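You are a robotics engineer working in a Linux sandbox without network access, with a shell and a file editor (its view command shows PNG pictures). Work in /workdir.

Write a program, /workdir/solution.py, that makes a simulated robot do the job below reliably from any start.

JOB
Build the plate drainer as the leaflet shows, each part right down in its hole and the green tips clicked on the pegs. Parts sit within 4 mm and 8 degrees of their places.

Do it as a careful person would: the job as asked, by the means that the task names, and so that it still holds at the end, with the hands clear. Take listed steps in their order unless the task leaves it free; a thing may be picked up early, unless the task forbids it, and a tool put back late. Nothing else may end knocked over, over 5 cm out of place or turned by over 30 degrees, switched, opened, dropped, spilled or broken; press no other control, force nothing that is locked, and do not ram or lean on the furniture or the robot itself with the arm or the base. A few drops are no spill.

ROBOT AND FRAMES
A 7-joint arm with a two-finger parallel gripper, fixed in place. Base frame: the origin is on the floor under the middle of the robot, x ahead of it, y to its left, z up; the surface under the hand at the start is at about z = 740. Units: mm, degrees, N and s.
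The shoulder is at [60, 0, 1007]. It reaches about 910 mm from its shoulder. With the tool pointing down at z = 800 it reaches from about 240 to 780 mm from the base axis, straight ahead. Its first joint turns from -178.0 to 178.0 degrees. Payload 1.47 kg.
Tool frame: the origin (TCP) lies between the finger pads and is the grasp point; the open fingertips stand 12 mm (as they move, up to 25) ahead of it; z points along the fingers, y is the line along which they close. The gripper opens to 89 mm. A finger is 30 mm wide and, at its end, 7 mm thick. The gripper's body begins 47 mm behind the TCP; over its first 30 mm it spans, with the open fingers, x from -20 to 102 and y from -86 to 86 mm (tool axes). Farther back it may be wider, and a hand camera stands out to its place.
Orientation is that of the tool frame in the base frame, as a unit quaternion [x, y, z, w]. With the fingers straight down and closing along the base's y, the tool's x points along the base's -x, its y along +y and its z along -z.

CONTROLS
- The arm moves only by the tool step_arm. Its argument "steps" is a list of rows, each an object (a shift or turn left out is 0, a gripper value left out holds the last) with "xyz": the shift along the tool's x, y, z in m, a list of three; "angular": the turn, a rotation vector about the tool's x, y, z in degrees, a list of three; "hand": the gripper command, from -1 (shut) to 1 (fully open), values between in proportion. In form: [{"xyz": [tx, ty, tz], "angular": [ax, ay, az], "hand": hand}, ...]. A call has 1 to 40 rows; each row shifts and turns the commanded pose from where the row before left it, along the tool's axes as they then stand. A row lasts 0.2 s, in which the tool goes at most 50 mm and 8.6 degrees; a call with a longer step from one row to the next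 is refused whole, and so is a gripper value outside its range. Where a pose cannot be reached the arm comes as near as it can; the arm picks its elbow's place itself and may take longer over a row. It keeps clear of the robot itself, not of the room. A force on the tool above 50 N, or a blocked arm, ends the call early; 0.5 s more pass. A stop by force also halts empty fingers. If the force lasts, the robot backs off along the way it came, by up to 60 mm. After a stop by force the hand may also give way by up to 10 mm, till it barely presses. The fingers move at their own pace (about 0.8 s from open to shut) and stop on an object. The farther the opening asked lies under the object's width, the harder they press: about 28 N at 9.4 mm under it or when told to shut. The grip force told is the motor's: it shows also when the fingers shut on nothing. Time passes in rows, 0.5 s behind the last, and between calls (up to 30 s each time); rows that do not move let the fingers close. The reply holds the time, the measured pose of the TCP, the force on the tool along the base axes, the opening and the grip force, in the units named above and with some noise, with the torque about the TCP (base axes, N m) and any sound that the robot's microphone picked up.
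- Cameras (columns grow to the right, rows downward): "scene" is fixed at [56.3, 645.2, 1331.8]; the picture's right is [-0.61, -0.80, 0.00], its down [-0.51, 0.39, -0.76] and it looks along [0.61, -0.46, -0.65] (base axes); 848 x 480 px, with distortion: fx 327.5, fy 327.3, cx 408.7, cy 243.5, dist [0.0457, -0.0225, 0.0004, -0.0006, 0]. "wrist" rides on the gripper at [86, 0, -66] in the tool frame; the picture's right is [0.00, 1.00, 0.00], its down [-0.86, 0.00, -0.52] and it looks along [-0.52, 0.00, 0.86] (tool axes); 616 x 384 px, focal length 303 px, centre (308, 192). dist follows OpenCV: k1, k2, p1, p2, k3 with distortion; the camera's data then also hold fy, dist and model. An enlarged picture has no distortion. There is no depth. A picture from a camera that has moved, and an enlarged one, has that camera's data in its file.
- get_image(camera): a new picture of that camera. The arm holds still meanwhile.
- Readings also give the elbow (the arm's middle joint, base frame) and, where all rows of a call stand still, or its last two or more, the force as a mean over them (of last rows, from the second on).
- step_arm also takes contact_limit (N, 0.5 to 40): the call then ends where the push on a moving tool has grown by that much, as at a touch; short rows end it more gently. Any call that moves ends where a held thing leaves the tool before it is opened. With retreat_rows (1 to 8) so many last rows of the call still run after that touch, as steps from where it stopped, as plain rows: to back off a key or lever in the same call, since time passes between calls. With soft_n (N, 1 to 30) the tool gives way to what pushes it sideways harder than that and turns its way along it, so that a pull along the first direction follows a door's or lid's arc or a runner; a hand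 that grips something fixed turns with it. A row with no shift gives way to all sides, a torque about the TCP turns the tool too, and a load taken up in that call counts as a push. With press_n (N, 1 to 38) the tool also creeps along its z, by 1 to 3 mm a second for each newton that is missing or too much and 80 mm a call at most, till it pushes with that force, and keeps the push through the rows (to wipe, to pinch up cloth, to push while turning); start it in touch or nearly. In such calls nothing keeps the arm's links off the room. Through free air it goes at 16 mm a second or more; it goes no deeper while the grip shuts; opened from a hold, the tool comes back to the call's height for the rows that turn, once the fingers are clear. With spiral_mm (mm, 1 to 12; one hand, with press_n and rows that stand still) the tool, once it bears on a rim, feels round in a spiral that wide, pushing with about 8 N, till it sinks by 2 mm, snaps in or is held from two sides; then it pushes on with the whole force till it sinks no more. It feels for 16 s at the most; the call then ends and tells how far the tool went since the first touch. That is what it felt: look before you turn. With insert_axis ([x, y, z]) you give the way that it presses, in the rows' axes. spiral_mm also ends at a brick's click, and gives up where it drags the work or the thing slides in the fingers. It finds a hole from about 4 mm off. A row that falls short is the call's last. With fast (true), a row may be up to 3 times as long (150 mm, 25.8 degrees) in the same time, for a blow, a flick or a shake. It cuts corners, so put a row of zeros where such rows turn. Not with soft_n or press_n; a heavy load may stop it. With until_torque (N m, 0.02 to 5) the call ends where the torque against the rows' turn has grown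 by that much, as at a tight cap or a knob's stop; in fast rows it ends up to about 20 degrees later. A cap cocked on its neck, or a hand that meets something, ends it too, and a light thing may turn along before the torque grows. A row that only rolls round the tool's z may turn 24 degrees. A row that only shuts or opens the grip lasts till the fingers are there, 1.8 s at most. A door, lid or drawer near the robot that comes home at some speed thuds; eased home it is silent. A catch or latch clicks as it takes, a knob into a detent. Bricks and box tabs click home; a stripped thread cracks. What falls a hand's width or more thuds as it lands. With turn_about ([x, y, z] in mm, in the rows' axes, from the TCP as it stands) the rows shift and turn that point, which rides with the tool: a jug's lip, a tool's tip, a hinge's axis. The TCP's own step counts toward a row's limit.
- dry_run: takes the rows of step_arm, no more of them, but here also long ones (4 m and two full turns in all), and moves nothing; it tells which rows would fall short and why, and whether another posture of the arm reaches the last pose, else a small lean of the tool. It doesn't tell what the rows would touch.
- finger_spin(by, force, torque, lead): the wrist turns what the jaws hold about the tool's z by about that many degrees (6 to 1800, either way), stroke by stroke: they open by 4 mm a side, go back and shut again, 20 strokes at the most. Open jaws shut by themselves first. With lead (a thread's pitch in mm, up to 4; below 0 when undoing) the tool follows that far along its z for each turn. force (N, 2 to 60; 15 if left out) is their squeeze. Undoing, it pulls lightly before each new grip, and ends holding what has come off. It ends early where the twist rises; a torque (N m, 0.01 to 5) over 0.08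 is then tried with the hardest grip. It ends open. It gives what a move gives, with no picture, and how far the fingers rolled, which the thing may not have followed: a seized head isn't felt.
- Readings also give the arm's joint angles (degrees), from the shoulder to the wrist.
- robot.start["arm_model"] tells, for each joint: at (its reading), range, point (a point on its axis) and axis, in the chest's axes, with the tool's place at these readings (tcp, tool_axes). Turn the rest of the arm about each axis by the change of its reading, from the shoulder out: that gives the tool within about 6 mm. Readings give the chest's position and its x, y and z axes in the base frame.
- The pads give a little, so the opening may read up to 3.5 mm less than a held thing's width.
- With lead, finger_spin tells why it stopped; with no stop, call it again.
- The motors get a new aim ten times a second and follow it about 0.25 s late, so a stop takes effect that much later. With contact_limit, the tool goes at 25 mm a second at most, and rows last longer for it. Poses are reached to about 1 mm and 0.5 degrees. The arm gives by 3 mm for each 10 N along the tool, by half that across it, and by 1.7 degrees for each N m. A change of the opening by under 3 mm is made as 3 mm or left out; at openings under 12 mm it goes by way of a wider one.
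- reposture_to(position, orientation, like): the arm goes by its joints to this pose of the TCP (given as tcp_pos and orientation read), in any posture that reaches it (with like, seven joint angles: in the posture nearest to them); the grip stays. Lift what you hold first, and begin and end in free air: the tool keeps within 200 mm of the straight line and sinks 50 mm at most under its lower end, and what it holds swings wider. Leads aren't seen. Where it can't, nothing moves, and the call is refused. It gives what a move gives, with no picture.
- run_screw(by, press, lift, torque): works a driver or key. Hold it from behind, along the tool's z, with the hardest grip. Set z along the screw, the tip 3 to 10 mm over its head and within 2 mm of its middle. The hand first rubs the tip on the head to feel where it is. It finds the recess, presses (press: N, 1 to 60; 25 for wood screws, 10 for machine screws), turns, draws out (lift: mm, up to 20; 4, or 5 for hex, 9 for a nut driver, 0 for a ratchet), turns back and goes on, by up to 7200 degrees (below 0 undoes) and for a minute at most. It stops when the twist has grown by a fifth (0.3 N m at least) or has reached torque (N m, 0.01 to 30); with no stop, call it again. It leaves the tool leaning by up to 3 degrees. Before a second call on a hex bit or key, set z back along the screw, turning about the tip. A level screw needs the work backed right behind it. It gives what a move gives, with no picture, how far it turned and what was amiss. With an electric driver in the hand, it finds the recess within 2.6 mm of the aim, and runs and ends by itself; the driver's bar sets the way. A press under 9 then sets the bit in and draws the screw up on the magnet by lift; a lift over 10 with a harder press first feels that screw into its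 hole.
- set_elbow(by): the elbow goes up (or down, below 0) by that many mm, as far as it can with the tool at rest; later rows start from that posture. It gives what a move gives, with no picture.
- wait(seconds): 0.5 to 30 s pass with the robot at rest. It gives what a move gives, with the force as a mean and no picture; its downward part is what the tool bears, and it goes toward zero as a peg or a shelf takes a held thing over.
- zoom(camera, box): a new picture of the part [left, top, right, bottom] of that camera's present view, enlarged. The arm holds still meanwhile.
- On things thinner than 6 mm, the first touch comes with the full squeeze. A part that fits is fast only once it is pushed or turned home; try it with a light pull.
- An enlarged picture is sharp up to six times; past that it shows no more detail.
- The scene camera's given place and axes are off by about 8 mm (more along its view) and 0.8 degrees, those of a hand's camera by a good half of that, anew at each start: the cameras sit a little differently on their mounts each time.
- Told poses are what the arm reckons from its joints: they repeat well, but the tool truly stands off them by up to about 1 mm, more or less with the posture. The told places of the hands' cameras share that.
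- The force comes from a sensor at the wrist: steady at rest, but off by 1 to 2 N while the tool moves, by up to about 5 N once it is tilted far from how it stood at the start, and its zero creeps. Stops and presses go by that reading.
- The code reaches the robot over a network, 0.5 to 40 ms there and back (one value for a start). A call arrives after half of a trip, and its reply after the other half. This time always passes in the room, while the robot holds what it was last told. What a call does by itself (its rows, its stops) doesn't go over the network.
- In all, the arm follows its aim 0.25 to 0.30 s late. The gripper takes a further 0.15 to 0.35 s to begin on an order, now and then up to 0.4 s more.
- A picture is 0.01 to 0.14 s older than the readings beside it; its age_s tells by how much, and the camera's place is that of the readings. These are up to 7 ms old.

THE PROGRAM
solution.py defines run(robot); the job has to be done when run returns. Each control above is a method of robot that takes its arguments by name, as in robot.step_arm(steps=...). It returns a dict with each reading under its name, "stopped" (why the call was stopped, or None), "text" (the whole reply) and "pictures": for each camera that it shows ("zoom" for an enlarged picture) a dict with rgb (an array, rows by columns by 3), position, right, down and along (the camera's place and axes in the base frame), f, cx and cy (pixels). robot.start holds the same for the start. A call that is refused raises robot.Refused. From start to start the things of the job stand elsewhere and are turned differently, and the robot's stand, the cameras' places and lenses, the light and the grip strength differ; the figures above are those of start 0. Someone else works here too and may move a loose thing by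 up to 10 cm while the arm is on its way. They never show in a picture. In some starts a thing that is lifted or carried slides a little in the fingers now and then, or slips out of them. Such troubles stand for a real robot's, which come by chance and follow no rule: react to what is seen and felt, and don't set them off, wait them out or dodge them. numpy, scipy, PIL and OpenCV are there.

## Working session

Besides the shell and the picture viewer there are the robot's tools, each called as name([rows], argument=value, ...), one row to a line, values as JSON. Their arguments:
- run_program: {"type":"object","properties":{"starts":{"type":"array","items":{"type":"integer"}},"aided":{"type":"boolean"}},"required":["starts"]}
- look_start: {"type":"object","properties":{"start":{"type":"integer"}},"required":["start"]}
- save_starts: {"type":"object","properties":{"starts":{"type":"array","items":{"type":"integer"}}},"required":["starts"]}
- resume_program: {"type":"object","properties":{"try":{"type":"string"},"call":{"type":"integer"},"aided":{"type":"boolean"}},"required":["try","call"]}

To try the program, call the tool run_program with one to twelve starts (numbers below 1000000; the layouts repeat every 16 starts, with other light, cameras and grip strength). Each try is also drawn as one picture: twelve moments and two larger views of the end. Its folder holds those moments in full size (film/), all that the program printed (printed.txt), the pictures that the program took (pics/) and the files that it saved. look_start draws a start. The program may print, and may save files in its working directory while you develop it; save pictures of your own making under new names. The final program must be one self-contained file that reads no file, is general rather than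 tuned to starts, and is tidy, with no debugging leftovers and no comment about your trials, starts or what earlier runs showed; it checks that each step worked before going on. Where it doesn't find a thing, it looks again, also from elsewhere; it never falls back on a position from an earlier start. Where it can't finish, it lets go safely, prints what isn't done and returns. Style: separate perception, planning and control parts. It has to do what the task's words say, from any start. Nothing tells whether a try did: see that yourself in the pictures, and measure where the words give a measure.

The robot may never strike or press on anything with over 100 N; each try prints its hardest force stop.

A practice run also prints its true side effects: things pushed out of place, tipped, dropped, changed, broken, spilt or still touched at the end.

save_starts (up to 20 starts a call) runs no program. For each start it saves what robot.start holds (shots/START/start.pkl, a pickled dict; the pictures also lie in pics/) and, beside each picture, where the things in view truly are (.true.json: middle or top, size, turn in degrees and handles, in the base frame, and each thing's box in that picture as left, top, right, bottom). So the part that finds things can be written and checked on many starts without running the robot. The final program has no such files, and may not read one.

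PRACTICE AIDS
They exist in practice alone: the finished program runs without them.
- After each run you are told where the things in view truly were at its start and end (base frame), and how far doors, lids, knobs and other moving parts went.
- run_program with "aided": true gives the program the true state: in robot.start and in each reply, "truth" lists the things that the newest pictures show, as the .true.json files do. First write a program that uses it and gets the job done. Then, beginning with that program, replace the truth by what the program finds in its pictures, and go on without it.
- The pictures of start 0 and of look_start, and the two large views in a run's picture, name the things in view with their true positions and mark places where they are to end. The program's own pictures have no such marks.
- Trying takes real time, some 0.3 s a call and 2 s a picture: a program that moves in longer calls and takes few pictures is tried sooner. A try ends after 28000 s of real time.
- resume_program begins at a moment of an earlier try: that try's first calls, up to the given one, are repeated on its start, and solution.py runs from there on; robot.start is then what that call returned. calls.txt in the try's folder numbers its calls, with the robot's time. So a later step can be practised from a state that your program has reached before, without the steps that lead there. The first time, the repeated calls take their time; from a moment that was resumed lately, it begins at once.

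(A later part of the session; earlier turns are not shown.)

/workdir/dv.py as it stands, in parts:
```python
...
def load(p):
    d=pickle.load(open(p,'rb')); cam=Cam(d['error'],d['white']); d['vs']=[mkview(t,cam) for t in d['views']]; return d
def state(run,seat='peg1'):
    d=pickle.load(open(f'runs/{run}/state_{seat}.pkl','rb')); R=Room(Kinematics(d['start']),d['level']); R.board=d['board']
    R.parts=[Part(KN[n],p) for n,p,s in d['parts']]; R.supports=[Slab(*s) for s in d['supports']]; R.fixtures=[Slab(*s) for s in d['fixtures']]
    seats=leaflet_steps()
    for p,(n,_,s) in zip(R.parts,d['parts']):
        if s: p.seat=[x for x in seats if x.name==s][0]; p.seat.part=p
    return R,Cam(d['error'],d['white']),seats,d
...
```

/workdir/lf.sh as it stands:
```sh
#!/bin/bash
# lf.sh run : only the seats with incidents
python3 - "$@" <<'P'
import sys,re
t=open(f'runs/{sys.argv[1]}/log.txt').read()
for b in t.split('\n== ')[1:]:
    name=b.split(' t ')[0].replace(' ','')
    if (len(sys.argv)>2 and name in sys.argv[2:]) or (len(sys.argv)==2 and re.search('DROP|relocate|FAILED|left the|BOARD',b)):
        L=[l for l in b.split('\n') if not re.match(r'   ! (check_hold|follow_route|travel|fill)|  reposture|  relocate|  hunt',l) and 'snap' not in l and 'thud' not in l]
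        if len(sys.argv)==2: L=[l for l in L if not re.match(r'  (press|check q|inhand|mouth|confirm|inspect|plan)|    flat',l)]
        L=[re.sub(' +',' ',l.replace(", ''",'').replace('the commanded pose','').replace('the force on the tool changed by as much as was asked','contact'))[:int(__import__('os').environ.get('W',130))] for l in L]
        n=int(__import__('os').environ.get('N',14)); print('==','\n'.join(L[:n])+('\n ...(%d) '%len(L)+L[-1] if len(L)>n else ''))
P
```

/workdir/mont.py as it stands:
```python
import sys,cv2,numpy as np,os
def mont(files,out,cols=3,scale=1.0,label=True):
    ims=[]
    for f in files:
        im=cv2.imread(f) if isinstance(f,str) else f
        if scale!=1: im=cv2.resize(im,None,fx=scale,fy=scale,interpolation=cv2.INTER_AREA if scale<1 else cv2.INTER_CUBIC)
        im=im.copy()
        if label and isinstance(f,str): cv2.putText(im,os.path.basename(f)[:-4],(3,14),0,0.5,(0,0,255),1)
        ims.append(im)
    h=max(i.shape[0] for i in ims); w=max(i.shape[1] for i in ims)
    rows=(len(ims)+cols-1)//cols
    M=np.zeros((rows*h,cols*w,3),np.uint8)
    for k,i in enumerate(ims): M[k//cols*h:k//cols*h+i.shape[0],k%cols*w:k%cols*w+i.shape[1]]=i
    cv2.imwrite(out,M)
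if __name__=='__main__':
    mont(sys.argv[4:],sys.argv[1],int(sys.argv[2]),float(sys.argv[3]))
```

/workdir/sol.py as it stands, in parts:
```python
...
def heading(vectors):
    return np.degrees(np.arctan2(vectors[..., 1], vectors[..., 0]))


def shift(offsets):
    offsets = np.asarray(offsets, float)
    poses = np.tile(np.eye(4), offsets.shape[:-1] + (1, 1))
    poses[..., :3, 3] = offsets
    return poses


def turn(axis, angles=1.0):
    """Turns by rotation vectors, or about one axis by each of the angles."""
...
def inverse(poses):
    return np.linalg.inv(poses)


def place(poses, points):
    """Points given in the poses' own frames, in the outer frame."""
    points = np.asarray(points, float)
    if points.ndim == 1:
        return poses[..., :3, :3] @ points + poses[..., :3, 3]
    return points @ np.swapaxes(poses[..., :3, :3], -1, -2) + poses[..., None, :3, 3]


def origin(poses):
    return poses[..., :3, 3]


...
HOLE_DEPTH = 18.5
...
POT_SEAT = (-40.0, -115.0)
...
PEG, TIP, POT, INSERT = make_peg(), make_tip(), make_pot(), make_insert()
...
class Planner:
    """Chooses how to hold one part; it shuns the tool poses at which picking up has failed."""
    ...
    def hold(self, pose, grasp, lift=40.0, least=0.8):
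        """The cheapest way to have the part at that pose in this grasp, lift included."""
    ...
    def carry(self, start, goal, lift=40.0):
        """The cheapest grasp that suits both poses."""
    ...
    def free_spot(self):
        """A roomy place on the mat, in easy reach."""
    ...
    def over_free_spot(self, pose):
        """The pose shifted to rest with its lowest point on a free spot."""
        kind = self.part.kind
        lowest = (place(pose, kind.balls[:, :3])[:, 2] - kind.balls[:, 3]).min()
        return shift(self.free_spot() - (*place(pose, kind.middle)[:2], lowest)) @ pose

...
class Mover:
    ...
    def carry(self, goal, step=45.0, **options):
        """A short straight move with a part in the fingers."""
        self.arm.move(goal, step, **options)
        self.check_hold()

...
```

run_program(starts=[28,29,31,32,35,37,38,39,41,46])

```text
start 28: the program ran to its end; ended at 607 s after 400 calls; force stops 0; side effects: none; picture: runs/023_start28/film.png
truly, at the start (base frame, mm): tall plate hoop middle [490.0, 559.0, 804.0], turned -90.0 degrees; tall plate hoop middle [490.0, 493.0, 804.0], turned -90.0 degrees; tall plate hoop middle [490.0, 460.0, 804.0], turned -90.0 degrees; tall plate hoop middle [490.0, 394.0, 804.0], turned -90.0 degrees; low saucer hoop middle [490.0, 522.0, 788.0], turned -90.0 degrees; low saucer hoop middle [490.0, 423.0, 788.0], turned -90.0 degrees; low saucer hoop middle [490.0, 357.0, 788.0], turned -90.0 degrees; glass peg middle [445.0, -80.0, 807.0], turned -90.0 degrees; glass peg middle [445.0, -136.0, 807.0], turned -90.0 degrees; glass peg middle [445.0, -192.0, 807.0], turned -90.0 degrees; glass peg middle [445.0, -248.0, 807.0], turned -90.0 degrees; cutlery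 pot middle [574.0, -86.0, 797.0], turned -73.0 degrees; pot drain insert middle [528.0, -221.0, 809.0], turned -179.0 degrees; peg tip middle [392.0, -118.0, 761.0], turned 94.0 degrees; peg tip middle [408.0, -163.0, 761.0], turned 163.0 degrees; peg tip middle [352.0, -198.0, 761.0], turned -153.0 degrees
truly, at the end (base frame, mm): tall plate hoop middle [461.0, 200.0, 812.0], turned -90.0 degrees; tall plate hoop middle [461.0, 234.0, 812.0], turned -90.0 degrees; tall plate hoop middle [461.0, 264.0, 812.0], turned -90.0 degrees; tall plate hoop middle [460.0, 294.0, 812.0], turned -90.0 degrees; low saucer hoop middle [460.0, 110.0, 796.0], turned -90.0 degrees; low saucer hoop middle [461.0, 140.0, 796.0], turned -90.0 degrees; low saucer hoop middle [460.0, 170.0, 796.0], turned 90.0 degrees; glass peg middle [568.0, 265.0, 815.0], turned -37.0 degrees; glass peg middle [568.0, 185.0, 815.0], turned -49.0 degrees; glass peg middle [568.0, 105.0, 815.0], turned -47.0 degrees; glass peg middle [568.0, 25.0, 815.0], turned -61.0 degrees; cutlery pot middle [460.0, 30.0, 805.0], turned -38.0 degrees; pot drain insert middle [458.0, 30.0, 821.0], turned -149.0 degrees; peg tip middle [568.0, 265.0, 871.0], turned -62.0 degrees; peg tip middle [568.0, 185.0, 872.0], turned -75.0 degrees; peg tip middle [568.0, 105.0, 872.0], turned 57.0 degrees
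The plate drainer is built.  insert {'press 4 ': 13, 'press 7 ': 4, 'check q': 34, 'snap': 4}
cpu 36 calls 400

start 29: the program ran to its end; ended at 737 s after 465 calls; force stops 0; side effects: none; picture: runs/023_start29/film.png
truly, at the start (base frame, mm): tall plate hoop middle [490.0, 558.0, 804.0], turned -90.0 degrees; tall plate hoop middle [490.0, 492.0, 804.0], turned -90.0 degrees; tall plate hoop middle [490.0, 459.0, 804.0], turned -90.0 degrees; tall plate hoop middle [490.0, 393.0, 804.0], turned -90.0 degrees; low saucer hoop middle [490.0, 522.0, 788.0], turned -90.0 degrees; low saucer hoop middle [490.0, 423.0, 788.0], turned -90.0 degrees; low saucer hoop middle [490.0, 357.0, 788.0], turned -90.0 degrees; glass peg middle [445.0, -80.0, 807.0], turned -90.0 degrees; glass peg middle [445.0, -136.0, 807.0], turned -90.0 degrees; glass peg middle [445.0, -192.0, 807.0], turned -90.0 degrees; glass peg middle [445.0, -248.0, 807.0], turned -90.0 degrees; cutlery pot middle [636.0, -194.0, 797.0], turned -93.0 degrees; pot drain insert middle [596.0, -72.0, 809.0], turned 63.0 degrees; peg tip middle [294.0, -21.0, 749.0], turned -87.0 degrees; peg tip middle [305.0, -122.0, 751.0], turned -166.0 degrees; peg tip middle [332.0, -215.0, 761.0], turned 89.0 degrees
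truly, at the end (base frame, mm): tall plate hoop middle [461.0, 200.0, 812.0], turned -90.0 degrees; tall plate hoop middle [461.0, 230.0, 812.0], turned -90.0 degrees; tall plate hoop middle [460.0, 264.0, 812.0], turned -90.0 degrees; tall plate hoop middle [461.0, 294.0, 812.0], turned -90.0 degrees; low saucer hoop middle [460.0, 108.0, 796.0], turned -90.0 degrees; low saucer hoop middle [461.0, 139.0, 796.0], turned -90.0 degrees; low saucer hoop middle [461.0, 170.0, 796.0], turned 90.0 degrees; glass peg middle [568.0, 265.0, 815.0], turned -86.0 degrees; glass peg middle [568.0, 185.0, 815.0], turned -30.0 degrees; glass peg middle [568.0, 105.0, 815.0], turned -55.0 degrees; glass peg middle [568.0, 25.0, 815.0], turned -107.0 degrees; cutlery pot middle [460.0, 30.0, 805.0], turned 94.0 degrees; pot drain insert middle [459.0, 30.0, 821.0], turned -118.0 degrees; peg tip middle [568.0, 25.0, 871.0], turned 179.0 degrees; peg tip middle [568.0, 265.0, 872.0], turned 41.0 degrees; peg tip middle [568.0, 185.0, 872.0], turned -123.0 degrees
The plate drainer is built.  insert {'relocate': 1, 'press 4 ': 14, 'press 7 ': 4, 'check q': 34, 'snap': 4}
cpu 64 calls 465

start 31: the program ran to its end; ended at 590 s after 400 calls; force stops 0; side effects: none; picture: runs/023_start31/film.png
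truly, at the start (base frame, mm): tall plate hoop middle [58.0, 635.0, 804.0], turned -45.0 degrees; tall plate hoop middle [104.0, 589.0, 804.0], turned -45.0 degrees; tall plate hoop middle [128.0, 565.0, 804.0], turned -45.0 degrees; tall plate hoop middle [174.0, 519.0, 804.0], turned -45.0 degrees; low saucer hoop middle [83.0, 610.0, 788.0], turned -45.0 degrees; low saucer hoop middle [153.0, 540.0, 788.0], turned -45.0 degrees; low saucer hoop middle [200.0, 493.0, 788.0], turned -45.0 degrees; glass peg middle [477.0, 152.0, 807.0], turned -45.0 degrees; glass peg middle [517.0, 112.0, 807.0], turned -45.0 degrees; glass peg middle [557.0, 73.0, 807.0], turned -45.0 degrees; glass peg middle [596.0, 33.0, 807.0], turned -45.0 degrees; cutlery pot middle [580.0, 249.0, 797.0], turned 118.0 degrees; pot drain insert middle [712.0, 190.0, 809.0], turned 99.0 degrees; peg tip middle [339.0, 114.0, 761.0], turned 149.0 degrees; peg tip middle [424.0, 64.0, 761.0], turned 30.0 degrees; peg tip middle [479.0, 27.0, 761.0], turned -121.0 degrees
truly, at the end (base frame, mm): tall plate hoop middle [288.0, 362.0, 812.0], turned -45.0 degrees; tall plate hoop middle [269.0, 382.0, 812.0], turned -45.0 degrees; tall plate hoop middle [248.0, 403.0, 812.0], turned -45.0 degrees; tall plate hoop middle [224.0, 427.0, 812.0], turned -45.0 degrees; low saucer hoop middle [353.0, 299.0, 796.0], turned -45.0 degrees; low saucer hoop middle [332.0, 318.0, 796.0], turned -45.0 degrees; low saucer hoop middle [313.0, 339.0, 796.0], turned 135.0 degrees; glass peg middle [321.0, 483.0, 815.0], turned -3.0 degrees; glass peg middle [377.0, 426.0, 815.0], turned 0.0 degrees; glass peg middle [433.0, 370.0, 815.0], turned -11.0 degrees; glass peg middle [490.0, 313.0, 815.0],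 turned -12.0 degrees; cutlery pot middle [410.0, 240.0, 805.0], turned 155.0 degrees; pot drain insert middle [408.0, 240.0, 821.0], turned 22.0 degrees; peg tip middle [321.0, 483.0, 872.0], turned -158.0 degrees; peg tip middle [377.0, 426.0, 871.0], turned 174.0 degrees; peg tip middle [433.0, 370.0, 872.0], turned -138.0 degrees
The plate drainer is built.  insert {'press 4 ': 14, 'press 7 ': 4, 'check q': 34, 'snap': 4}
cpu 35 calls 400

start 32: the program ran to its end; ended at 823 s after 516 calls; force stops 0; side effects: none; picture: runs/023_start32/film.png
truly, at the start (base frame, mm): tall plate hoop middle [490.0, 558.0, 804.0], turned -90.0 degrees; tall plate hoop middle [490.0, 492.0, 804.0], turned -90.0 degrees; tall plate hoop middle [490.0, 459.0, 804.0], turned -90.0 degrees; tall plate hoop middle [490.0, 393.0, 804.0], turned -90.0 degrees; low saucer hoop middle [490.0, 522.0, 788.0], turned -90.0 degrees; low saucer hoop middle [490.0, 423.0, 788.0], turned -90.0 degrees; low saucer hoop middle [490.0, 357.0, 788.0], turned -90.0 degrees; glass peg middle [445.0, -80.0, 807.0], turned -90.0 degrees; glass peg middle [445.0, -136.0, 807.0], turned -90.0 degrees; glass peg middle [445.0, -192.0, 807.0], turned -90.0 degrees; glass peg middle [445.0, -248.0, 807.0], turned -90.0 degrees; cutlery pot middle [726.0, -227.0, 768.0], turned 90.0 degrees; pot drain insert middle [565.0, -230.0, 809.0], turned 33.0 degrees; peg tip middle [302.0, -67.0, 751.0], turned -9.0 degrees; peg tip middle [304.0, -163.0, 751.0], turned 109.0 degrees; peg tip middle [368.0, -226.0, 761.0], turned 91.0 degrees
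truly, at the end (base frame, mm): tall plate hoop middle [461.0, 200.0, 812.0], turned -90.0 degrees; tall plate hoop middle [461.0, 227.0, 812.0], turned -90.0 degrees; tall plate hoop middle [461.0, 260.0, 812.0], turned -90.0 degrees; tall plate hoop middle [461.0, 290.0, 812.0], turned -90.0 degrees; low saucer hoop middle [461.0, 111.0, 796.0], turned -90.0 degrees; low saucer hoop middle [461.0, 142.0, 796.0], turned -90.0 degrees; low saucer hoop middle [460.0, 170.0, 796.0], turned 90.0 degrees; glass peg middle [568.0, 266.0, 815.0], turned -53.0 degrees; glass peg middle [568.0, 185.0, 815.0], turned 23.0 degrees; glass peg middle [568.0, 105.0, 815.0], turned 35.0 degrees; glass peg middle [568.0, 25.0, 815.0], turned 10.0 degrees; cutlery pot middle [460.0, 31.0, 805.0], turned 11.0 degrees; pot drain insert middle [459.0, 30.0, 821.0], turned 55.0 degrees; peg tip middle [568.0, 185.0, 872.0], turned 75.0 degrees; peg tip middle [568.0, 105.0, 872.0], turned 131.0 degrees; peg tip middle [568.0, 25.0, 872.0], turned 82.0 degrees
The plate drainer is built.  insert {'press 4 ': 17, 'press 7 ': 4, 'check q': 34, 'snap': 4}
cpu 65 calls 516

start 35: the program ran to its end; ended at 1041 s after 561 calls; force stops 0; side effects: none; picture: runs/023_start35/film.png
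truly, at the start (base frame, mm): tall plate hoop middle [128.0, 635.0, 804.0], turned -45.0 degrees; tall plate hoop middle [175.0, 589.0, 804.0], turned -45.0 degrees; tall plate hoop middle [198.0, 565.0, 804.0], turned -45.0 degrees; tall plate hoop middle [245.0, 519.0, 804.0], turned -45.0 degrees; low saucer hoop middle [154.0, 610.0, 788.0], turned -45.0 degrees; low saucer hoop middle [224.0, 540.0, 788.0], turned -45.0 degrees; low saucer hoop middle [271.0, 493.0, 788.0], turned -45.0 degrees; glass peg middle [548.0, 152.0, 807.0], turned -45.0 degrees; glass peg middle [588.0, 112.0, 807.0], turned -45.0 degrees; glass peg middle [627.0, 73.0, 807.0], turned -45.0 degrees; glass peg middle [667.0, 33.0, 807.0], turned -45.0 degrees; cutlery pot middle [854.0, 239.0, 768.0], turned 127.0 degrees; pot drain insert middle [662.0, 194.0, 809.0], turned 133.0 degrees; peg tip middle [552.0, 100.0, 761.0], turned 32.0 degrees; peg tip middle [501.0, 23.0, 761.0], turned 26.0 degrees; peg tip middle [519.0, -39.0, 749.0], turned -41.0 degrees
truly, at the end (base frame, mm): tall plate hoop middle [359.0, 364.0, 812.0], turned -45.0 degrees; tall plate hoop middle [340.0, 382.0, 812.0], turned -45.0 degrees; tall plate hoop middle [319.0, 403.0, 812.0], turned -45.0 degrees; tall plate hoop middle [298.0, 425.0, 812.0], turned -45.0 degrees; low saucer hoop middle [425.0, 297.0, 796.0], turned -45.0 degrees; low saucer hoop middle [403.0, 318.0, 796.0], turned -45.0 degrees; low saucer hoop middle [382.0, 340.0, 796.0], turned 135.0 degrees; glass peg middle [391.0, 483.0, 815.0], turned -1.0 degrees; glass peg middle [447.0, 427.0, 815.0], turned -46.0 degrees; glass peg middle [504.0, 370.0, 815.0], turned 168.0 degrees; glass peg middle [561.0, 313.0, 815.0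], turned 152.0 degrees; cutlery pot middle [659.0, 160.0, 779.0], turned 130.0 degrees; pot drain insert middle [725.0, 272.0, 761.0], turned 140.0 degrees; peg tip middle [391.0, 483.0, 872.0], turned -58.0 degrees; peg tip middle [447.0, 427.0, 872.0], turned -137.0 degrees; peg tip middle [561.0, 313.0, 872.0], turned 150.0 degrees
Stopped: pot could not be put in. Not done: pot, insert.  pot {'SHORT': 1, 'press 4 ': 13, 'press 7 ': 4, 'check q': 30, 'snap': 4}
cpu 172 calls 561

start 37: the program ran to its end; ended at 732 s after 399 calls; force stops 0; side effects: none; picture: runs/023_start37/film.png
truly, at the start (base frame, mm): tall plate hoop middle [440.0, 558.0, 804.0], turned -90.0 degrees; tall plate hoop middle [440.0, 492.0, 804.0], turned -90.0 degrees; tall plate hoop middle [440.0, 459.0, 804.0], turned -90.0 degrees; tall plate hoop middle [440.0, 393.0, 804.0], turned -90.0 degrees; low saucer hoop middle [440.0, 522.0, 788.0], turned -90.0 degrees; low saucer hoop middle [440.0, 423.0, 788.0], turned -90.0 degrees; low saucer hoop middle [440.0, 357.0, 788.0], turned -90.0 degrees; glass peg middle [395.0, -80.0, 807.0], turned -90.0 degrees; glass peg middle [395.0, -136.0, 807.0], turned -90.0 degrees; glass peg middle [395.0, -192.0, 807.0], turned -90.0 degrees; glass peg middle [395.0, -248.0, 807.0], turned -90.0 degrees; cutlery pot middle [507.0, -186.0, 797.0], turned 89.0 degrees; pot drain insert middle [594.0, -136.0, 809.0], turned -162.0 degrees; peg tip middle [312.0, 0.0, 761.0], turned 146.0 degrees; peg tip middle [357.0, -101.0, 761.0], turned 135.0 degrees; peg tip middle [272.0, -202.0, 761.0], turned -18.0 degrees
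truly, at the end (base frame, mm): tall plate hoop middle [483.0, 612.0, 750.0], turned 90.0 degrees; tall plate hoop middle [411.0, 260.0, 812.0], turned -90.0 degrees; tall plate hoop middle [411.0, 233.0, 812.0], turned -90.0 degrees; tall plate hoop middle [411.0, 290.0, 812.0], turned -90.0 degrees; low saucer hoop middle [440.0, 522.0, 788.0], turned -90.0 degrees; low saucer hoop middle [440.0, 423.0, 788.0], turned -90.0 degrees; low saucer hoop middle [440.0, 357.0, 788.0], turned -90.0 degrees; glass peg middle [518.0, 265.0, 815.0], turned -6.0 degrees; glass peg middle [518.0, 185.0, 815.0], turned 75.0 degrees; glass peg middle [518.0, 105.0, 815.0], turned 92.0 degrees; glass peg middle [518.0, 24.0, 815.0], turned 69.0 degrees; cutlery pot middle [507.0, -186.0, 797.0], turned 88.0 degrees; pot drain insert middle [594.0, -136.0, 809.0], turned -162.0 degrees; peg tip middle [518.0, 265.0, 871.0], turned 168.0 degrees; peg tip middle [518.0, 185.0, 872.0], turned 141.0 degrees; peg tip middle [518.0, 105.0, 871.0], turned 48.0 degrees
Stopped: no tall hoop could be reached. Not done: hoop 4, hoop 5, hoop 6, hoop 7, pot, insert.  hoop 4 {'relocate': 3, 'no room': 1, 'press 4 ': 8, 'press 7 ': 4, 'check q': 22, 'snap': 4, 'left the': 2}
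cpu 162 calls 399

start 38: the program ran to its end; ended at 1402 s after 865 calls; force stops 0; side effects: none; picture: runs/023_start38/film.png
truly, at the start (base frame, mm): tall plate hoop middle [22.0, 741.0, 804.0], turned -45.0 degrees; tall plate hoop middle [69.0, 695.0, 804.0], turned -45.0 degrees; tall plate hoop middle [92.0, 671.0, 804.0], turned -45.0 degrees; tall plate hoop middle [139.0, 625.0, 804.0], turned -45.0 degrees; low saucer hoop middle [48.0, 716.0, 788.0], turned -45.0 degrees; low saucer hoop middle [118.0, 646.0, 788.0], turned -45.0 degrees; low saucer hoop middle [165.0, 599.0, 788.0], turned -45.0 degrees; glass peg middle [442.0, 258.0, 807.0], turned -45.0 degrees; glass peg middle [482.0, 218.0, 807.0], turned -45.0 degrees; glass peg middle [521.0, 179.0, 807.0], turned -45.0 degrees; glass peg middle [561.0, 139.0, 807.0], turned -45.0 degrees; cutlery pot middle [565.0, 306.0, 797.0], turned -150.0 degrees; pot drain insert middle [696.0, 432.0, 756.0], turned 130.0 degrees; peg tip middle [345.0, 238.0, 761.0], turned -74.0 degrees; peg tip middle [409.0, 126.0, 761.0], turned 70.0 degrees; peg tip middle [495.0, 158.0, 761.0], turned 49.0 degrees
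truly, at the end (base frame, mm): tall plate hoop middle [256.0, 465.0, 812.0], turned 135.0 degrees; tall plate hoop middle [231.0, 491.0, 812.0], turned -45.0 degrees; tall plate hoop middle [210.0, 512.0, 812.0], turned -45.0 degrees; tall plate hoop middle [192.0, 531.0, 812.0], turned -45.0 degrees; low saucer hoop middle [319.0, 403.0, 796.0], turned -45.0 degrees; low saucer hoop middle [298.0, 425.0, 796.0], turned -45.0 degrees; low saucer hoop middle [276.0, 446.0, 796.0], turned 135.0 degrees; glass peg middle [284.0, 589.0, 815.0], turned -2.0 degrees; glass peg middle [341.0, 533.0, 815.0], turned -62.0 degrees; glass peg middle [398.0, 476.0, 815.0], turned -152.0 degrees; glass peg middle [454.0, 419.0, 815.0], turned -165.0 degrees; cutlery pot middle [375.0, 346.0, 805.0], turned -45.0 degrees; pot drain insert middle [375.0, 344.0, 821.0], turned 4.0 degrees; peg tip middle [284.0, 589.0, 872.0], turned -78.0 degrees; peg tip middle [341.0, 533.0, 872.0], turned -31.0 degrees; peg tip middle [398.0, 476.0, 872.0], turned 30.0 degrees
The plate drainer is built.  insert {'relocate': 5, 'press 4 ': 49, 'press 7 ': 4, 'check q': 34, 'snap': 4, 'left the': 2}
cpu 190 calls 865

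start 39: the program ran to its end; ended at 607 s after 412 calls; force stops 0; side effects: none; picture: runs/023_start39/film.png
truly, at the start (base frame, mm): tall plate hoop middle [22.0, 741.0, 804.0], turned -45.0 degrees; tall plate hoop middle [69.0, 695.0, 804.0], turned -45.0 degrees; tall plate hoop middle [92.0, 671.0, 804.0], turned -45.0 degrees; tall plate hoop middle [139.0, 625.0, 804.0], turned -45.0 degrees; low saucer hoop middle [48.0, 716.0, 788.0], turned -45.0 degrees; low saucer hoop middle [118.0, 646.0, 788.0], turned -45.0 degrees; low saucer hoop middle [165.0, 599.0, 788.0], turned -45.0 degrees; glass peg middle [442.0, 258.0, 807.0], turned -45.0 degrees; glass peg middle [482.0, 218.0, 807.0], turned -45.0 degrees; glass peg middle [521.0, 179.0, 807.0], turned -45.0 degrees; glass peg middle [561.0, 139.0, 807.0], turned -45.0 degrees; cutlery pot middle [514.0, 302.0, 797.0], turned -38.0 degrees; pot drain insert middle [625.0, 304.0, 809.0], turned 119.0 degrees; peg tip middle [312.0, 257.0, 761.0], turned 86.0 degrees; peg tip middle [425.0, 210.0, 761.0], turned -124.0 degrees; peg tip middle [507.0, 135.0, 761.0], turned -102.0 degrees
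truly, at the end (base frame, mm): tall plate hoop middle [255.0, 467.0, 812.0], turned -45.0 degrees; tall plate hoop middle [231.0, 491.0, 812.0], turned -45.0 degrees; tall plate hoop middle [213.0, 509.0, 812.0], turned -45.0 degrees; tall plate hoop middle [188.0, 533.0, 812.0], turned -45.0 degrees; low saucer hoop middle [319.0, 403.0, 796.0], turned -45.0 degrees; low saucer hoop middle [298.0, 424.0, 796.0], turned -45.0 degrees; low saucer hoop middle [275.0, 447.0, 796.0], turned 135.0 degrees; glass peg middle [285.0, 589.0, 815.0], turned 137.0 degrees; glass peg middle [342.0, 532.0, 815.0], turned 94.0 degrees; glass peg middle [398.0, 476.0, 815.0], turned -26.0 degrees; glass peg middle [455.0, 419.0, 815.0], turned -13.0 degrees; cutlery pot middle [374.0, 346.0, 805.0], turned -88.0 degrees; pot drain insert middle [374.0, 346.0, 821.0], turned 60.0 degrees; peg tip middle [285.0, 589.0, 872.0], turned -152.0 degrees; peg tip middle [342.0, 532.0, 872.0], turned -57.0 degrees; peg tip middle [398.0, 476.0, 872.0], turned 1.0 degrees
The plate drainer is built.  insert {'press 4 ': 13, 'press 7 ': 4, 'check q': 34, 'snap': 4}
cpu 36 calls 412

start 41: the program ran to its end; ended at 657 s after 398 calls; force stops 0; side effects: none; picture: runs/023_start41/film.png
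truly, at the start (base frame, mm): tall plate hoop middle [-13.0, 777.0, 804.0], turned -45.0 degrees; tall plate hoop middle [34.0, 730.0, 804.0], turned -45.0 degrees; tall plate hoop middle [57.0, 707.0, 804.0], turned -45.0 degrees; tall plate hoop middle [104.0, 660.0, 804.0], turned -45.0 degrees; low saucer hoop middle [13.0, 751.0, 788.0], turned -45.0 degrees; low saucer hoop middle [83.0, 681.0, 788.0], turned -45.0 degrees; low saucer hoop middle [129.0, 634.0, 788.0], turned -45.0 degrees; glass peg middle [407.0, 293.0, 807.0], turned -45.0 degrees; glass peg middle [446.0, 254.0, 807.0], turned -45.0 degrees; glass peg middle [486.0, 214.0, 807.0], turned -45.0 degrees; glass peg middle [525.0, 175.0, 807.0], turned -45.0 degrees; cutlery pot middle [527.0, 405.0, 797.0], turned -13.0 degrees; pot drain insert middle [580.0, 290.0, 809.0], turned -45.0 degrees; peg tip middle [274.0, 267.0, 761.0], turned -48.0 degrees; peg tip middle [327.0, 175.0, 751.0], turned 91.0 degrees; peg tip middle [450.0, 200.0, 761.0], turned -139.0 degrees
truly, at the end (base frame, mm): tall plate hoop middle [217.0, 504.0, 812.0], turned -45.0 degrees; tall plate hoop middle [196.0, 526.0, 812.0], turned -45.0 degrees; tall plate hoop middle [177.0, 545.0, 812.0], turned -45.0 degrees; tall plate hoop middle [154.0, 569.0, 812.0], turned -45.0 degrees; low saucer hoop middle [241.0, 481.0, 796.0], turned -45.0 degrees; low saucer hoop middle [53.0, 709.0, 769.0], turned -46.0 degrees; low saucer hoop middle [262.0, 460.0, 796.0], turned 135.0 degrees; glass peg middle [362.0, 511.0, 815.0], turned -20.0 degrees; glass peg middle [419.0, 455.0, 815.0], turned 30.0 degrees; cutlery pot middle [527.0, 405.0, 797.0], turned -13.0 degrees; pot drain insert middle [580.0, 290.0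, 809.0], turned -45.0 degrees; peg tip middle [250.0, 625.0, 872.0], turned -25.0 degrees; peg tip middle [306.0, 568.0, 872.0], turned 44.0 degrees; peg tip middle [362.0, 511.0, 872.0], turned -165.0 degrees; peg tip middle [419.0, 455.0, 872.0], turned -6.0 degrees; drainer base middle [286.0, 492.0, 763.0], turned -45.0 degrees
Stopped: no low hoop could be reached. Not done: hoop 7, pot, insert.  hoop 7 {'relocate': 3, 'press 4 ': 11, 'press 7 ': 4, 'check q': 28, 'snap': 4, 'left the': 1}
cpu 98 calls 398

start 46: the program ran to its end; ended at 679 s after 448 calls; force stops 0; side effects: none; picture: runs/023_start46/film.png
truly, at the start (base frame, mm): tall plate hoop middle [22.0, 671.0, 804.0], turned -45.0 degrees; tall plate hoop middle [69.0, 624.0, 804.0], turned -45.0 degrees; tall plate hoop middle [92.0, 601.0, 804.0], turned -45.0 degrees; tall plate hoop middle [139.0, 554.0, 804.0], turned -45.0 degrees; low saucer hoop middle [48.0, 645.0, 788.0], turned -45.0 degrees; low saucer hoop middle [118.0, 575.0, 788.0], turned -45.0 degrees; low saucer hoop middle [165.0, 528.0, 788.0], turned -45.0 degrees; glass peg middle [442.0, 187.0, 807.0], turned -45.0 degrees; glass peg middle [482.0, 148.0, 807.0], turned -45.0 degrees; glass peg middle [521.0, 108.0, 807.0], turned -45.0 degrees; glass peg middle [561.0, 69.0, 807.0], turned -45.0 degrees; cutlery pot middle [564.0, 311.0, 797.0], turned -128.0 degrees; pot drain insert middle [633.0, 217.0, 809.0], turned -72.0 degrees; peg tip middle [351.0, 175.0, 761.0], turned -51.0 degrees; peg tip middle [386.0, 71.0, 761.0], turned -140.0 degrees; peg tip middle [482.0, 100.0, 761.0], turned 120.0 degrees
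truly, at the end (base frame, mm): tall plate hoop middle [252.0, 399.0, 812.0], turned -45.0 degrees; tall plate hoop middle [234.0, 417.0, 812.0], turned -45.0 degrees; tall plate hoop middle [210.0, 441.0, 812.0], turned -45.0 degrees; tall plate hoop middle [190.0, 462.0, 812.0], turned -45.0 degrees; low saucer hoop middle [320.0, 332.0, 796.0], turned -45.0 degrees; low saucer hoop middle [296.0, 355.0, 796.0], turned -45.0 degrees; low saucer hoop middle [276.0, 375.0, 796.0], turned 135.0 degrees; glass peg middle [285.0, 518.0, 815.0], turned -9.0 degrees; glass peg middle [342.0, 461.0, 815.0], turned 2.0 degrees; glass peg middle [398.0, 405.0, 815.0], turned -10.0 degrees; glass peg middle [455.0, 348.0, 815.0], turned 0.0 degrees; cutlery pot middle [375.0, 276.0, 805.0], turned 0.0 degrees; pot drain insert middle [374.0, 276.0, 821.0], turned 138.0 degrees; peg tip middle [285.0, 519.0, 871.0], turned 64.0 degrees; peg tip middle [342.0, 461.0, 872.0], turned -37.0 degrees; peg tip middle [398.0, 405.0, 872.0], turned -91.0 degrees
The plate drainer is built.  insert {'relocate': 1, 'press 4 ': 15, 'press 7 ': 4, 'check q': 34, 'snap': 4}
cpu 41 calls 448
```

```bash
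cd /workdir; N=40 W=150 ./lf.sh 023_start35 pot | grep -v 'press\|inhand'; N=30 W=150 ./lf.sh 023_start37 hoop4;  N=30 W=150 ./lf.sh 023_start41 hoop7; for s in 29 37 38 46; do echo "--$s"; N=9 ./lf.sh 023_start$s; done
```

```text
== pot t 559.4 # 371
 inspect 0.92 flat [(0.92, 222, -380, -8, 90, 'X')] askew [(0.91, 222, -380, -8, 90, 'X')] [ 0.99 -0.14 -0.01]
 plan 41.2 lean 30 twist 20 grasp 33 stop [ 29. -298. 3.] cpu 9.0
 confirm q 0.91 moved [-0.69 0.15 -0.4 ] tilt 90.6
 SHORT [182. 48. 92.] [-13. -0. -8.] [6.2, 65.0, 15.1, 53.9, 0.1, 35.6, -27.1]
 inspect 0.95 flat [(0.95, 29, -304, 3, 91, 'X')] askew [(0.95, 29, -304, 3, 91, 'X')] [ 0.99 -0.13 -0.01]
 plan 40.5 lean 21 twist 22 grasp 29 stop [ 29. -298. 4.] cpu 9.3
 confirm q 0.95 moved [-0.71 -0.29 -0.19] tilt 90.0
 inspect 0.95 flat [(0.95, 30, -301, 3, 91, 'X')] askew [(0.94, 30, -301, 3, 91, 'X')] [ 0.99 -0.13 -0.01]
 plan 40.5 lean 21 twist 22 grasp 29 stop [ 29. -298. 3.] cpu 9.3
 confirm q 0.96 moved [-0.4 -0.67 -0.16] tilt 89.9
 inspect 0.88 flat [(0.88, 32, -287, 2, 91, 'X')] askew [(0.88, 32, -287, 2, 91, 'X')] [ 0.99 -0.12 -0.01]
 plan 40.5 lean 21 twist 21 grasp 29 stop [ 29. -298. 4.] cpu 9.1
 confirm q 0.94 moved [-0.74 -0.19 -0.54] tilt 90.0
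 inspect 0.90 flat [(0.9, 31, -283, 2, 91, 'X')] askew [(0.89, 31, -283, 2, 91, 'X')] [ 0.99 -0.11 -0.01]
 plan 41.0 lean 33 twist 19 grasp 33 stop [ 29. -298. 4.] cpu 8.5
 confirm q 0.92 moved [-0.98 -0.28 -0.53] tilt 90.8
 inspect 0.94 flat [(0.94, 29, -296, 3, 91, 'X')] askew [(0.94, 29, -296, 3, 91, 'X')] [ 0.99 -0.1 -0.01]
 plan 40.5 lean 21 twist 23 grasp 29 stop [ 29. -298. 3.] cpu 9.4
 confirm q 0.96 moved [-0.49 -0.48 -0.25] tilt 89.9
 inspect 0.94 flat [(0.94, 29, -307, 3, 91, 'X')] askew [(0.94, 29, -307, 3, 91, 'X')] [ 0.99 -0.1 -0.01]
 plan 40.5 lean 21 twist 24 grasp 29 stop [ 29. -298. 3.] cpu 9.0
 confirm q 0.96 moved [-0.47 -0.31 -0.25] tilt 89.9
 inspect 0.95 flat [(0.95, 31, -296, 3, 91, 'X')] askew [(0.95, 31, -296, 3, 91, 'X')] [ 1. -0.09 -0.01]
 plan 40.5 lean 21 twist 24 grasp 29 stop [ 29. -298. 3.] cpu 11.8
 confirm q 0.96 moved [-0.52 -0.03 -0.16] tilt 89.9
 ...(54) 
== hoop 4 t 674.3 # 381
 plan 0.0 lean 11 twist -56 grasp 1 stop None cpu 0.1
 confirm q 0.31 moved [ 1.5 -4.09 0.65] tilt 6.6
 ! take Lost('the tall hoop was lost')
 flat [(0.64, 33, 466, -32, 89), (0.58, 34, 467, -33, 89), (0.55, 35, 473, -32, 93)] askew [(0.5, 36, 465, -30, 98), (0.49, 34, 466, -33, 98), (0.49, 
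 inspect 0.55 flat [(0.55, 39, 467, -34, 91)] askew [(0.57, 36, 469, -30, 101)] [ 0.31 0.95 -0.02]
 -> tall hoop [ 39. 467. -30.] 91 missing 0
 no plan
Stopped: no tall hoop could be reached. Not done: hoop 4, hoop 5, hoop 6, hoop 7, pot, insert.

== hoop 7 t 644.1 # 397
 no plan
Stopped: no low hoop could be reached. Not done: hoop 7, pot, insert.

--29
== tip 1 t 234.2 # 140
 #145 242.9 ["stopped in row 4: contact; now lies on the row's line, as far along as the tool got"] [306.1, -120.9, 777.0] [-0.7, 
 ! take Lost('the tip was lost')
 -> tip [-195. -267. -25.] 1 missing 0
--37
== hoop 2 t 352.8 # 223
 #230 362.2 ['stopped in row 3: the held thing left the tool; is now the measured one'] [438.2, 471.5, 900.0] [-0.3, 0.2, -0.4] 0.
 ! take Lost('the tall hoop was lost')
 -> tall hoop [-13. 422. 29.] 2 missing 0
== hoop 3 t 529.2 # 311
 take: no room
 #321 564.7 ['stopped in row 4: the held thing left the tool; is now the measured one'] [399.2, 544.2, 871.5] [-1.2, 0.5, -0.8] 0.
 ! take Lost('the tall hoop was lost')
 -> tall hoop [-12. 324. 28.] 2 missing 0
== hoop 4 t 674.3 # 381
 ! take Lost('the tall hoop was lost')
 -> tall hoop [ 39. 467. -30.] 91 missing 0
 no plan
Stopped: no tall hoop could be reached. Not done: hoop 4, hoop 5, hoop 6, hoop 7, pot, insert.

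--38
== hoop 4 t 404.3 # 266
 ! take Lost('the tall hoop was lost')
 -> tall hoop [-19. 494. -33.] 90 missing 0
 #312 517.5 ['stopped in row 2: the held thing left the tool; is now the measured one'] [401.8, 214.7, 792.5] [0.7, -1.6, 2.4] 0.0
 -> tall hoop [ -67. -253. -23.] 90 missing 0
 -> tall hoop [ -81. -206. -8.] 75 missing 0
 -> tall hoop [ -74. -313. -21.] 92 missing 0
== insert t 1163.4 # 709
 -> insert [ 52. -284. 34.] 0 missing 0
The plate drainer is built.

--46
== tip 4 t 279.4 # 183
 ! take Lost('the tip was lost')
 -> tip [-106. -388. -14.] 1 missing 0
```

```bash
cd /workdir && head -3 runs/023_start35/log.txt | cut -c1-300; python3 - <<'P'
from dv import *
R,cam,seats,d=state('023_start35','pot')
part=[p for p in R.parts if p.kind is POT][0]
print([(p.kind.name,place(inverse(R.board),p.middle).round()) for p in R.parts if not p.seat])
dd=load(sorted(glob.glob('runs/023_start35/o*pot_inspect.pkl'))[1]); part.pose=dd['items'][0][1]
pl=Planner(R,part); home=shift(place(R.board,(*POT_SEAT,-HOLE_DEPTH)))@turn(Z,heading(R.board[:3,0]))
print('direct',pl.carry(part.pose,home,42).cost)
print([round(pl.hold(home,g,42).cost,1) for g in POT.grasps[:40]])
spot=shift(pl.free_spot()); print(place(inverse(R.board),origin(spot)))
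for so in [spot]+list(spot@turn(Z,np.arange(0,360,45))@POT.lying):
    print(round(pl.carry(pl.over_free_spot(so),home,42).cost,1),round(pl.carry(part.pose,so).cost,1))
P
```

```text
board [427.34 348.61 776.93] 45.03 cam [ 4.66  0.45 -8.01] [-0.22  0.29  0.28] {}
[('ins', 54, -276, 33, 0), ('pot', 222, -380, -8, 91), ('tip', -89, -265, -15, 0), ('tip', -179, -283, -15, 1), ('tip', -212, -339, -28, 90), ('tip', -96, -420, -15, 1)]
== peg 1 t 49.7 # 23
[('insert', array([  54., -276.,   33.])), ('pot', array([ 222., -380.,   -8.]))]
direct inf
[np.float64(0.0), np.float64(0.0), np.float64(0.0), np.float64(0.0), np.float64(0.0), np.float64(0.0), np.float64(1.0), np.float64(0.1), np.float64(1.4), np.float64(inf), np.float64(1.5), np.float64(inf), np.float64(2.6), np.float64(inf), np.float64(inf), np.float64(inf), np.float64(inf), np.float64(inf), np.float64(inf), np.float64(0.0), np.float64(inf), np.float64(inf), np.float64(0.0), np.float64(0.0), np.float64(inf), np.float64(inf), np.float64(0.0), np.float64(0.0), np.float64(inf), np.float64(inf), np.float64(0.0), np.float64(0.9), np.float64(inf), np.float64(inf), np.float64(0.1), np.float64(1.4), np.float64(inf), np.float64(inf), np.float64(inf), np.float64(1.5)]
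[  29.37 -298.04  -26.06]
0.0 inf
inf 6.6
inf 5.5
inf 6.1
inf 6.1
3.1 inf
2.1 inf
2.3 inf
3.4 inf
```

View /workdir/runs/023_start35/film.png

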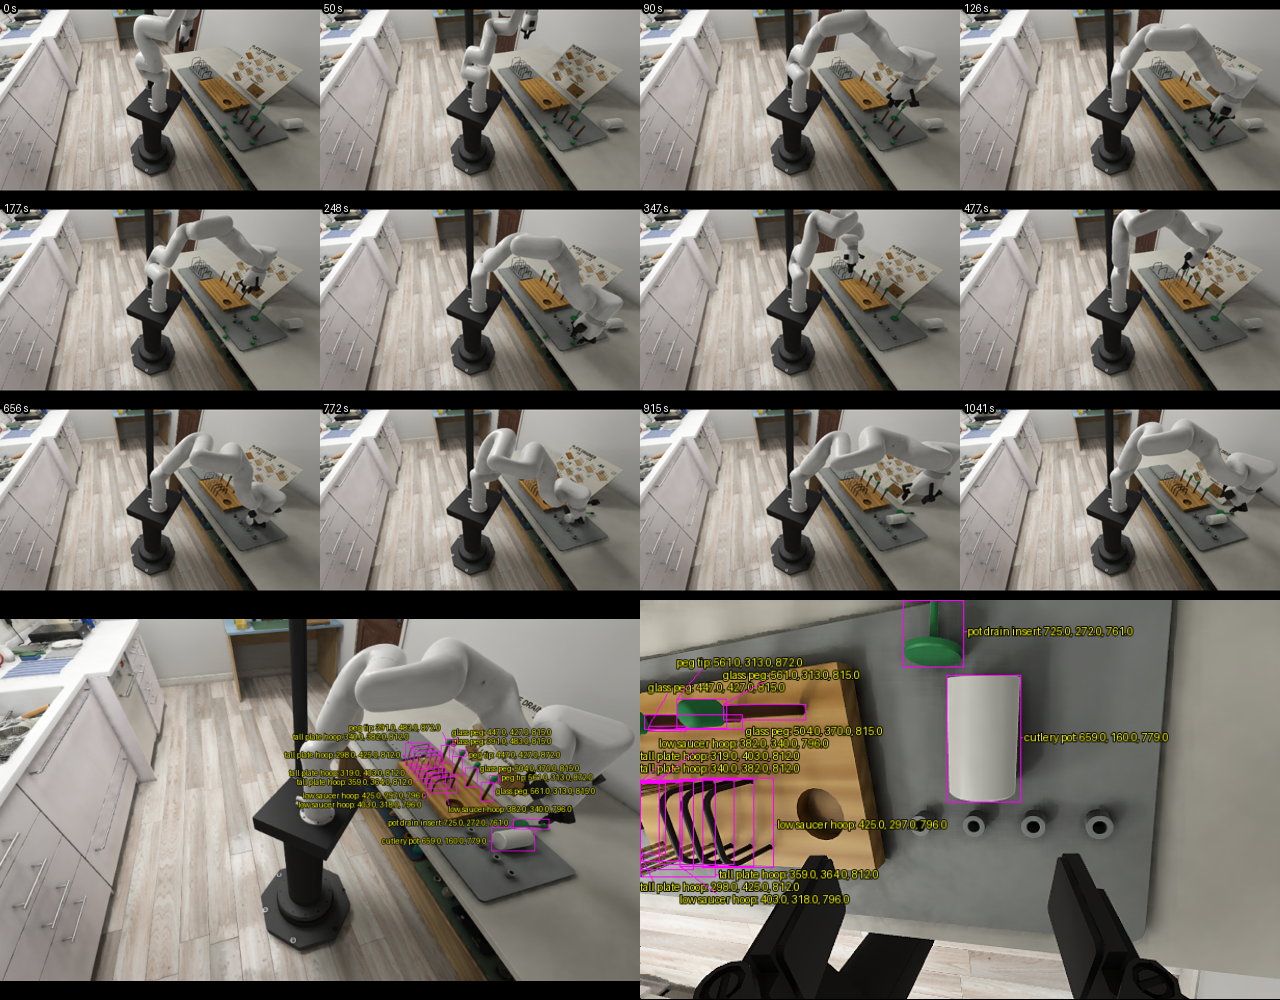

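```bash
cd /workdir && N=70 W=125 ./lf.sh 023_start38 hoop4 | grep -v 'flat \[\|press 4' | head -48; N=30 W=190 ./lf.sh 023_start41 hoop6 | head -24; ls runs/023_start41 | grep 'hoop6.*jpg' | tr '\n' ' '
```

```text
== hoop 4 t 404.3 # 266
 plan 0.5 lean 28 twist -48 grasp 3 stop None cpu 0.2
 confirm q 0.89 moved [-3.64 2.69 -0.07] tilt 8.8
 ! take Lost('the tall hoop was lost')
 -> tall hoop [-19. 494. -33.] 90 missing 0
 plan 15.9 lean 30 twist 33 grasp 133 stop [ -70. -250. -14.] cpu 14.1
 confirm q 0.81 moved [-0.88 0.39 0.76] tilt 89.5
 inhand q 0.69 foot [-4.25 -2.47 8.97] rot [11.36 0.35 6.53] w 5.7
 #312 517.5 ['stopped in row 2: the held thing left the tool; is now the measured one'] [401.8, 214.7, 792.5] [0.7, -1.6, 2.4
 -> tall hoop [ -67. -253. -23.] 90 missing 0
 plan 6.7 lean 45 twist -77 grasp 48 stop None cpu 0.7
 confirm q 0.71 moved [-1.93 1.7 -0.07] tilt 89.7
 inhand q 0.73 foot [-15.19 2.48 18.15] rot [-12.36 -2.23 -12.16] w 5.9
 inhand q 0.64 foot [ 1.15 2.98 -0.31] rot [ 0.11 -0.49 1.48] w 5.9
 mouth q 0.70 [-0.17 -0.79 0.17] tilt 0.0
 inhand q 0.82 foot [ 0.31 -0.88 0.54] rot [-1.61 0.64 -1.07] w 5.9
 mouth q 0.71 [-0.1 -0.46 0.19] tilt 0.0
 inhand q 0.84 foot [ 0.43 -0.33 -0.55] rot [ 0.12 0.28 -0.05] w 5.9
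 mouth q 0.64 [-0.4 -0.57 0.33] tilt 0.0
 inhand q 0.86 foot [ 0.8 -0.93 -0.55] rot [0.92 1.03 0.86] w 5.9
 mouth q 0.68 [ 0.01 -0.66 -0.03] tilt 0.0
 inhand q 0.87 foot [ 0.87 -0.42 -0.76] rot [1.37 0.51 1.54] w 5.9
 mouth q 0.64 [-0.16 -0.59 0.01] tilt 0.0
 inhand q 0.90 foot [ 2.18 1.02 -2.33] rot [0.53 1.16 1.21] w 5.9
 press 2.5 #423 from [[-28.9, -303.4, -20.7], [-28.9, -303.6, -20.8]] to [[-28.7, -303.7, -25.1], [-28.7, -303.8, -25.3]] F [
 -> tall hoop [ -81. -206. -8.] 75 missing 0
 plan 5.1 lean 30 twist -83 grasp 42 stop None cpu 0.9
 confirm q 0.60 moved [ 1.15 -0.77 -0.43] tilt 74.3
 inhand q 0.91 foot [-1.94 -0.11 2.36] rot [ 1.93 -0.11 2.09] w 5.9
 mouth q 0.73 [-0.37 -0.11 -0.23] tilt 0.0
 inhand q 0.90 foot [ 0.56 0.45 -0.62] rot [-0.13 0.88 0.5 ] w 5.9
 mouth q 0.72 [-0.16 -0.24 0.33] tilt 0.0
 inhand q 0.89 foot [-0.17 0. 0.31] rot [0.69 0.38 1.14] w 5.9
 mouth q 0.72 [0.13 0.15 0.33] tilt 0.0
 inhand q 0.84 foot [ 0.52 0.52 -0.53] rot [-0.35 0.45 0.2 ] w 5.9
 mouth q 0.72 [ 0.02 -0.18 0.14] tilt 0.0
 inhand q 0.90 foot [ 0.64 -0.25 -0.34] rot [-0.83 0.23 -0.94] w 5.9
 mouth q 0.71 [-0.07 -0.31 -0.09] tilt 0.0
 ...(92)  check q 0.82 off [ 0. -1.22 0.96] tilt 1.8
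== hoop 6 t 588.6 # 374
 no plan
 plan 4.0 lean 10 twist 141 grasp 27 stop None cpu 1.1
 confirm q 0.85 moved [ 1.51 0.66 -0.23] tilt 0.3
 inhand q 0.90 foot [ 0.01 -0.42 0.23] rot [ 0.32 -0.77 -0.12] w 5.8
 mouth q 0.80 [0.35 0.39 0.2 ] tilt 0.0
 press 4 #389 from [[0.6, -0.5, 3.1], [0.6, -0.2, 2.9]] to [[-1.3, -0.1, -7.4], [-1.3, 0.2, -7.1]] F [-1.1, -0.8, 1.1] dt 2.1
 press 8 #390 from [[-1.3, -0.1, -7.4], [-1.3, 0.2, -7.1]] to [[-1.2, 0.5, -22.6], [-1.2, 0.6, -22.5]] F [-4.4, -4.2, 7.9] dt 2.6
 check q 0.89 off [ 0.47 0.05 -0.05] tilt 0.6
 check q 0.92 off [-0.13 0.31 -4.06] tilt 0.2
o050_hoop6_pick0.jpg o051_hoop6_seat0.jpg o052_hoop6_check0.jpg 
```

```bash
cd /workdir && N=170 W=150 ./lf.sh 023_start38 hoop4 | grep 'press 4\|plan\|press 8' | awk 'NR%3==0||/plan|press 8/' | cut -c1-130 | sed 's/, / /g'; F=($(ls runs/023_start38/*hoop4_seat0.jpg)); echo ${#F[@]}; python3 mont.py tmp/m.png 3 0.5 ${F[0]} ${F[2]} ${F[4]} ${F[5]} ${F[8]} ${F[-1]}
```

```text
 plan 0.5 lean 28 twist -48 grasp 3 stop None cpu 0.2
 plan 15.9 lean 30 twist 33 grasp 133 stop [ -70. -250. -14.] cpu 14.1
 plan 6.7 lean 45 twist -77 grasp 48 stop None cpu 0.7
 press 4 #359 from [[0.1 -0.3 2.7] [0.1 -0.1 2.7]] to [[0.5 0.3 0.0] [0.5 0.3 -0.2]] F [0.3 -2.8 6.3] dt 2.1
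 press 4 #377 from [[0.3 -0.1 3.2] [0.3 -0.7 3.0]] to [[0.4 -0.1 0.1] [0.4 -0.6 -0.3]] F [0.3 -3.1 8.1] dt 2.2
 press 4 #395 from [[-0.5 -1.5 3.6] [-0.5 -1.6 3.7]] to [[-0.4 -1.2 0.3] [-0.4 -1.3 0.2]] F [0.3 -3.0 6.3] dt 2.1
 press 4 #413 from [[1.0 1.0 3.4] [1.0 1.3 3.3]] to [[1.4 2.0 0.5] [1.4 1.6 0.1]] F [0.9 -2.5 6.1] dt 2.5
 plan 5.1 lean 30 twist -83 grasp 42 stop None cpu 0.9
 press 4 #470 from [[-0.3 0.2 2.8] [-0.3 0.2 2.6]] to [[0.1 0.1 -0.3] [0.1 0.0 -0.6]] F [1.1 -2.7 6.8] dt 2.2
 press 4 #487 from [[-0.1 0.8 3.3] [-0.1 0.9 3.6]] to [[0.5 1.0 0.2] [0.5 0.9 0.7]] F [1.5 -2.5 6.8] dt 2.2
 press 4 #504 from [[-0.7 0.9 2.9] [-0.7 1.0 2.8]] to [[-0.3 1.4 0.0] [-0.3 0.9 -0.2]] F [1.2 -2.7 7.3] dt 2.2
 press 4 #521 from [[0.6 -0.5 2.7] [0.6 -0.4 2.6]] to [[1.3 -0.5 -0.3] [1.3 -0.6 -0.3]] F [1.1 -2.8 7.0] dt 2.2
 plan 16.8 lean 13 twist 126 grasp 108 stop [ -70. -250. -14.] cpu 13.6
 plan 11.0 lean 18 twist -161 grasp 69 stop None cpu 19.7
 press 8 #608 from [[-0.1 0.2 -5.8] [-0.1 -0.1 -5.9]] to [[-0.1 1.0 -17.6] [-0.1 0.6 -18.0]] F [-0.2 -5.1 13.6] dt 2.8
11
```

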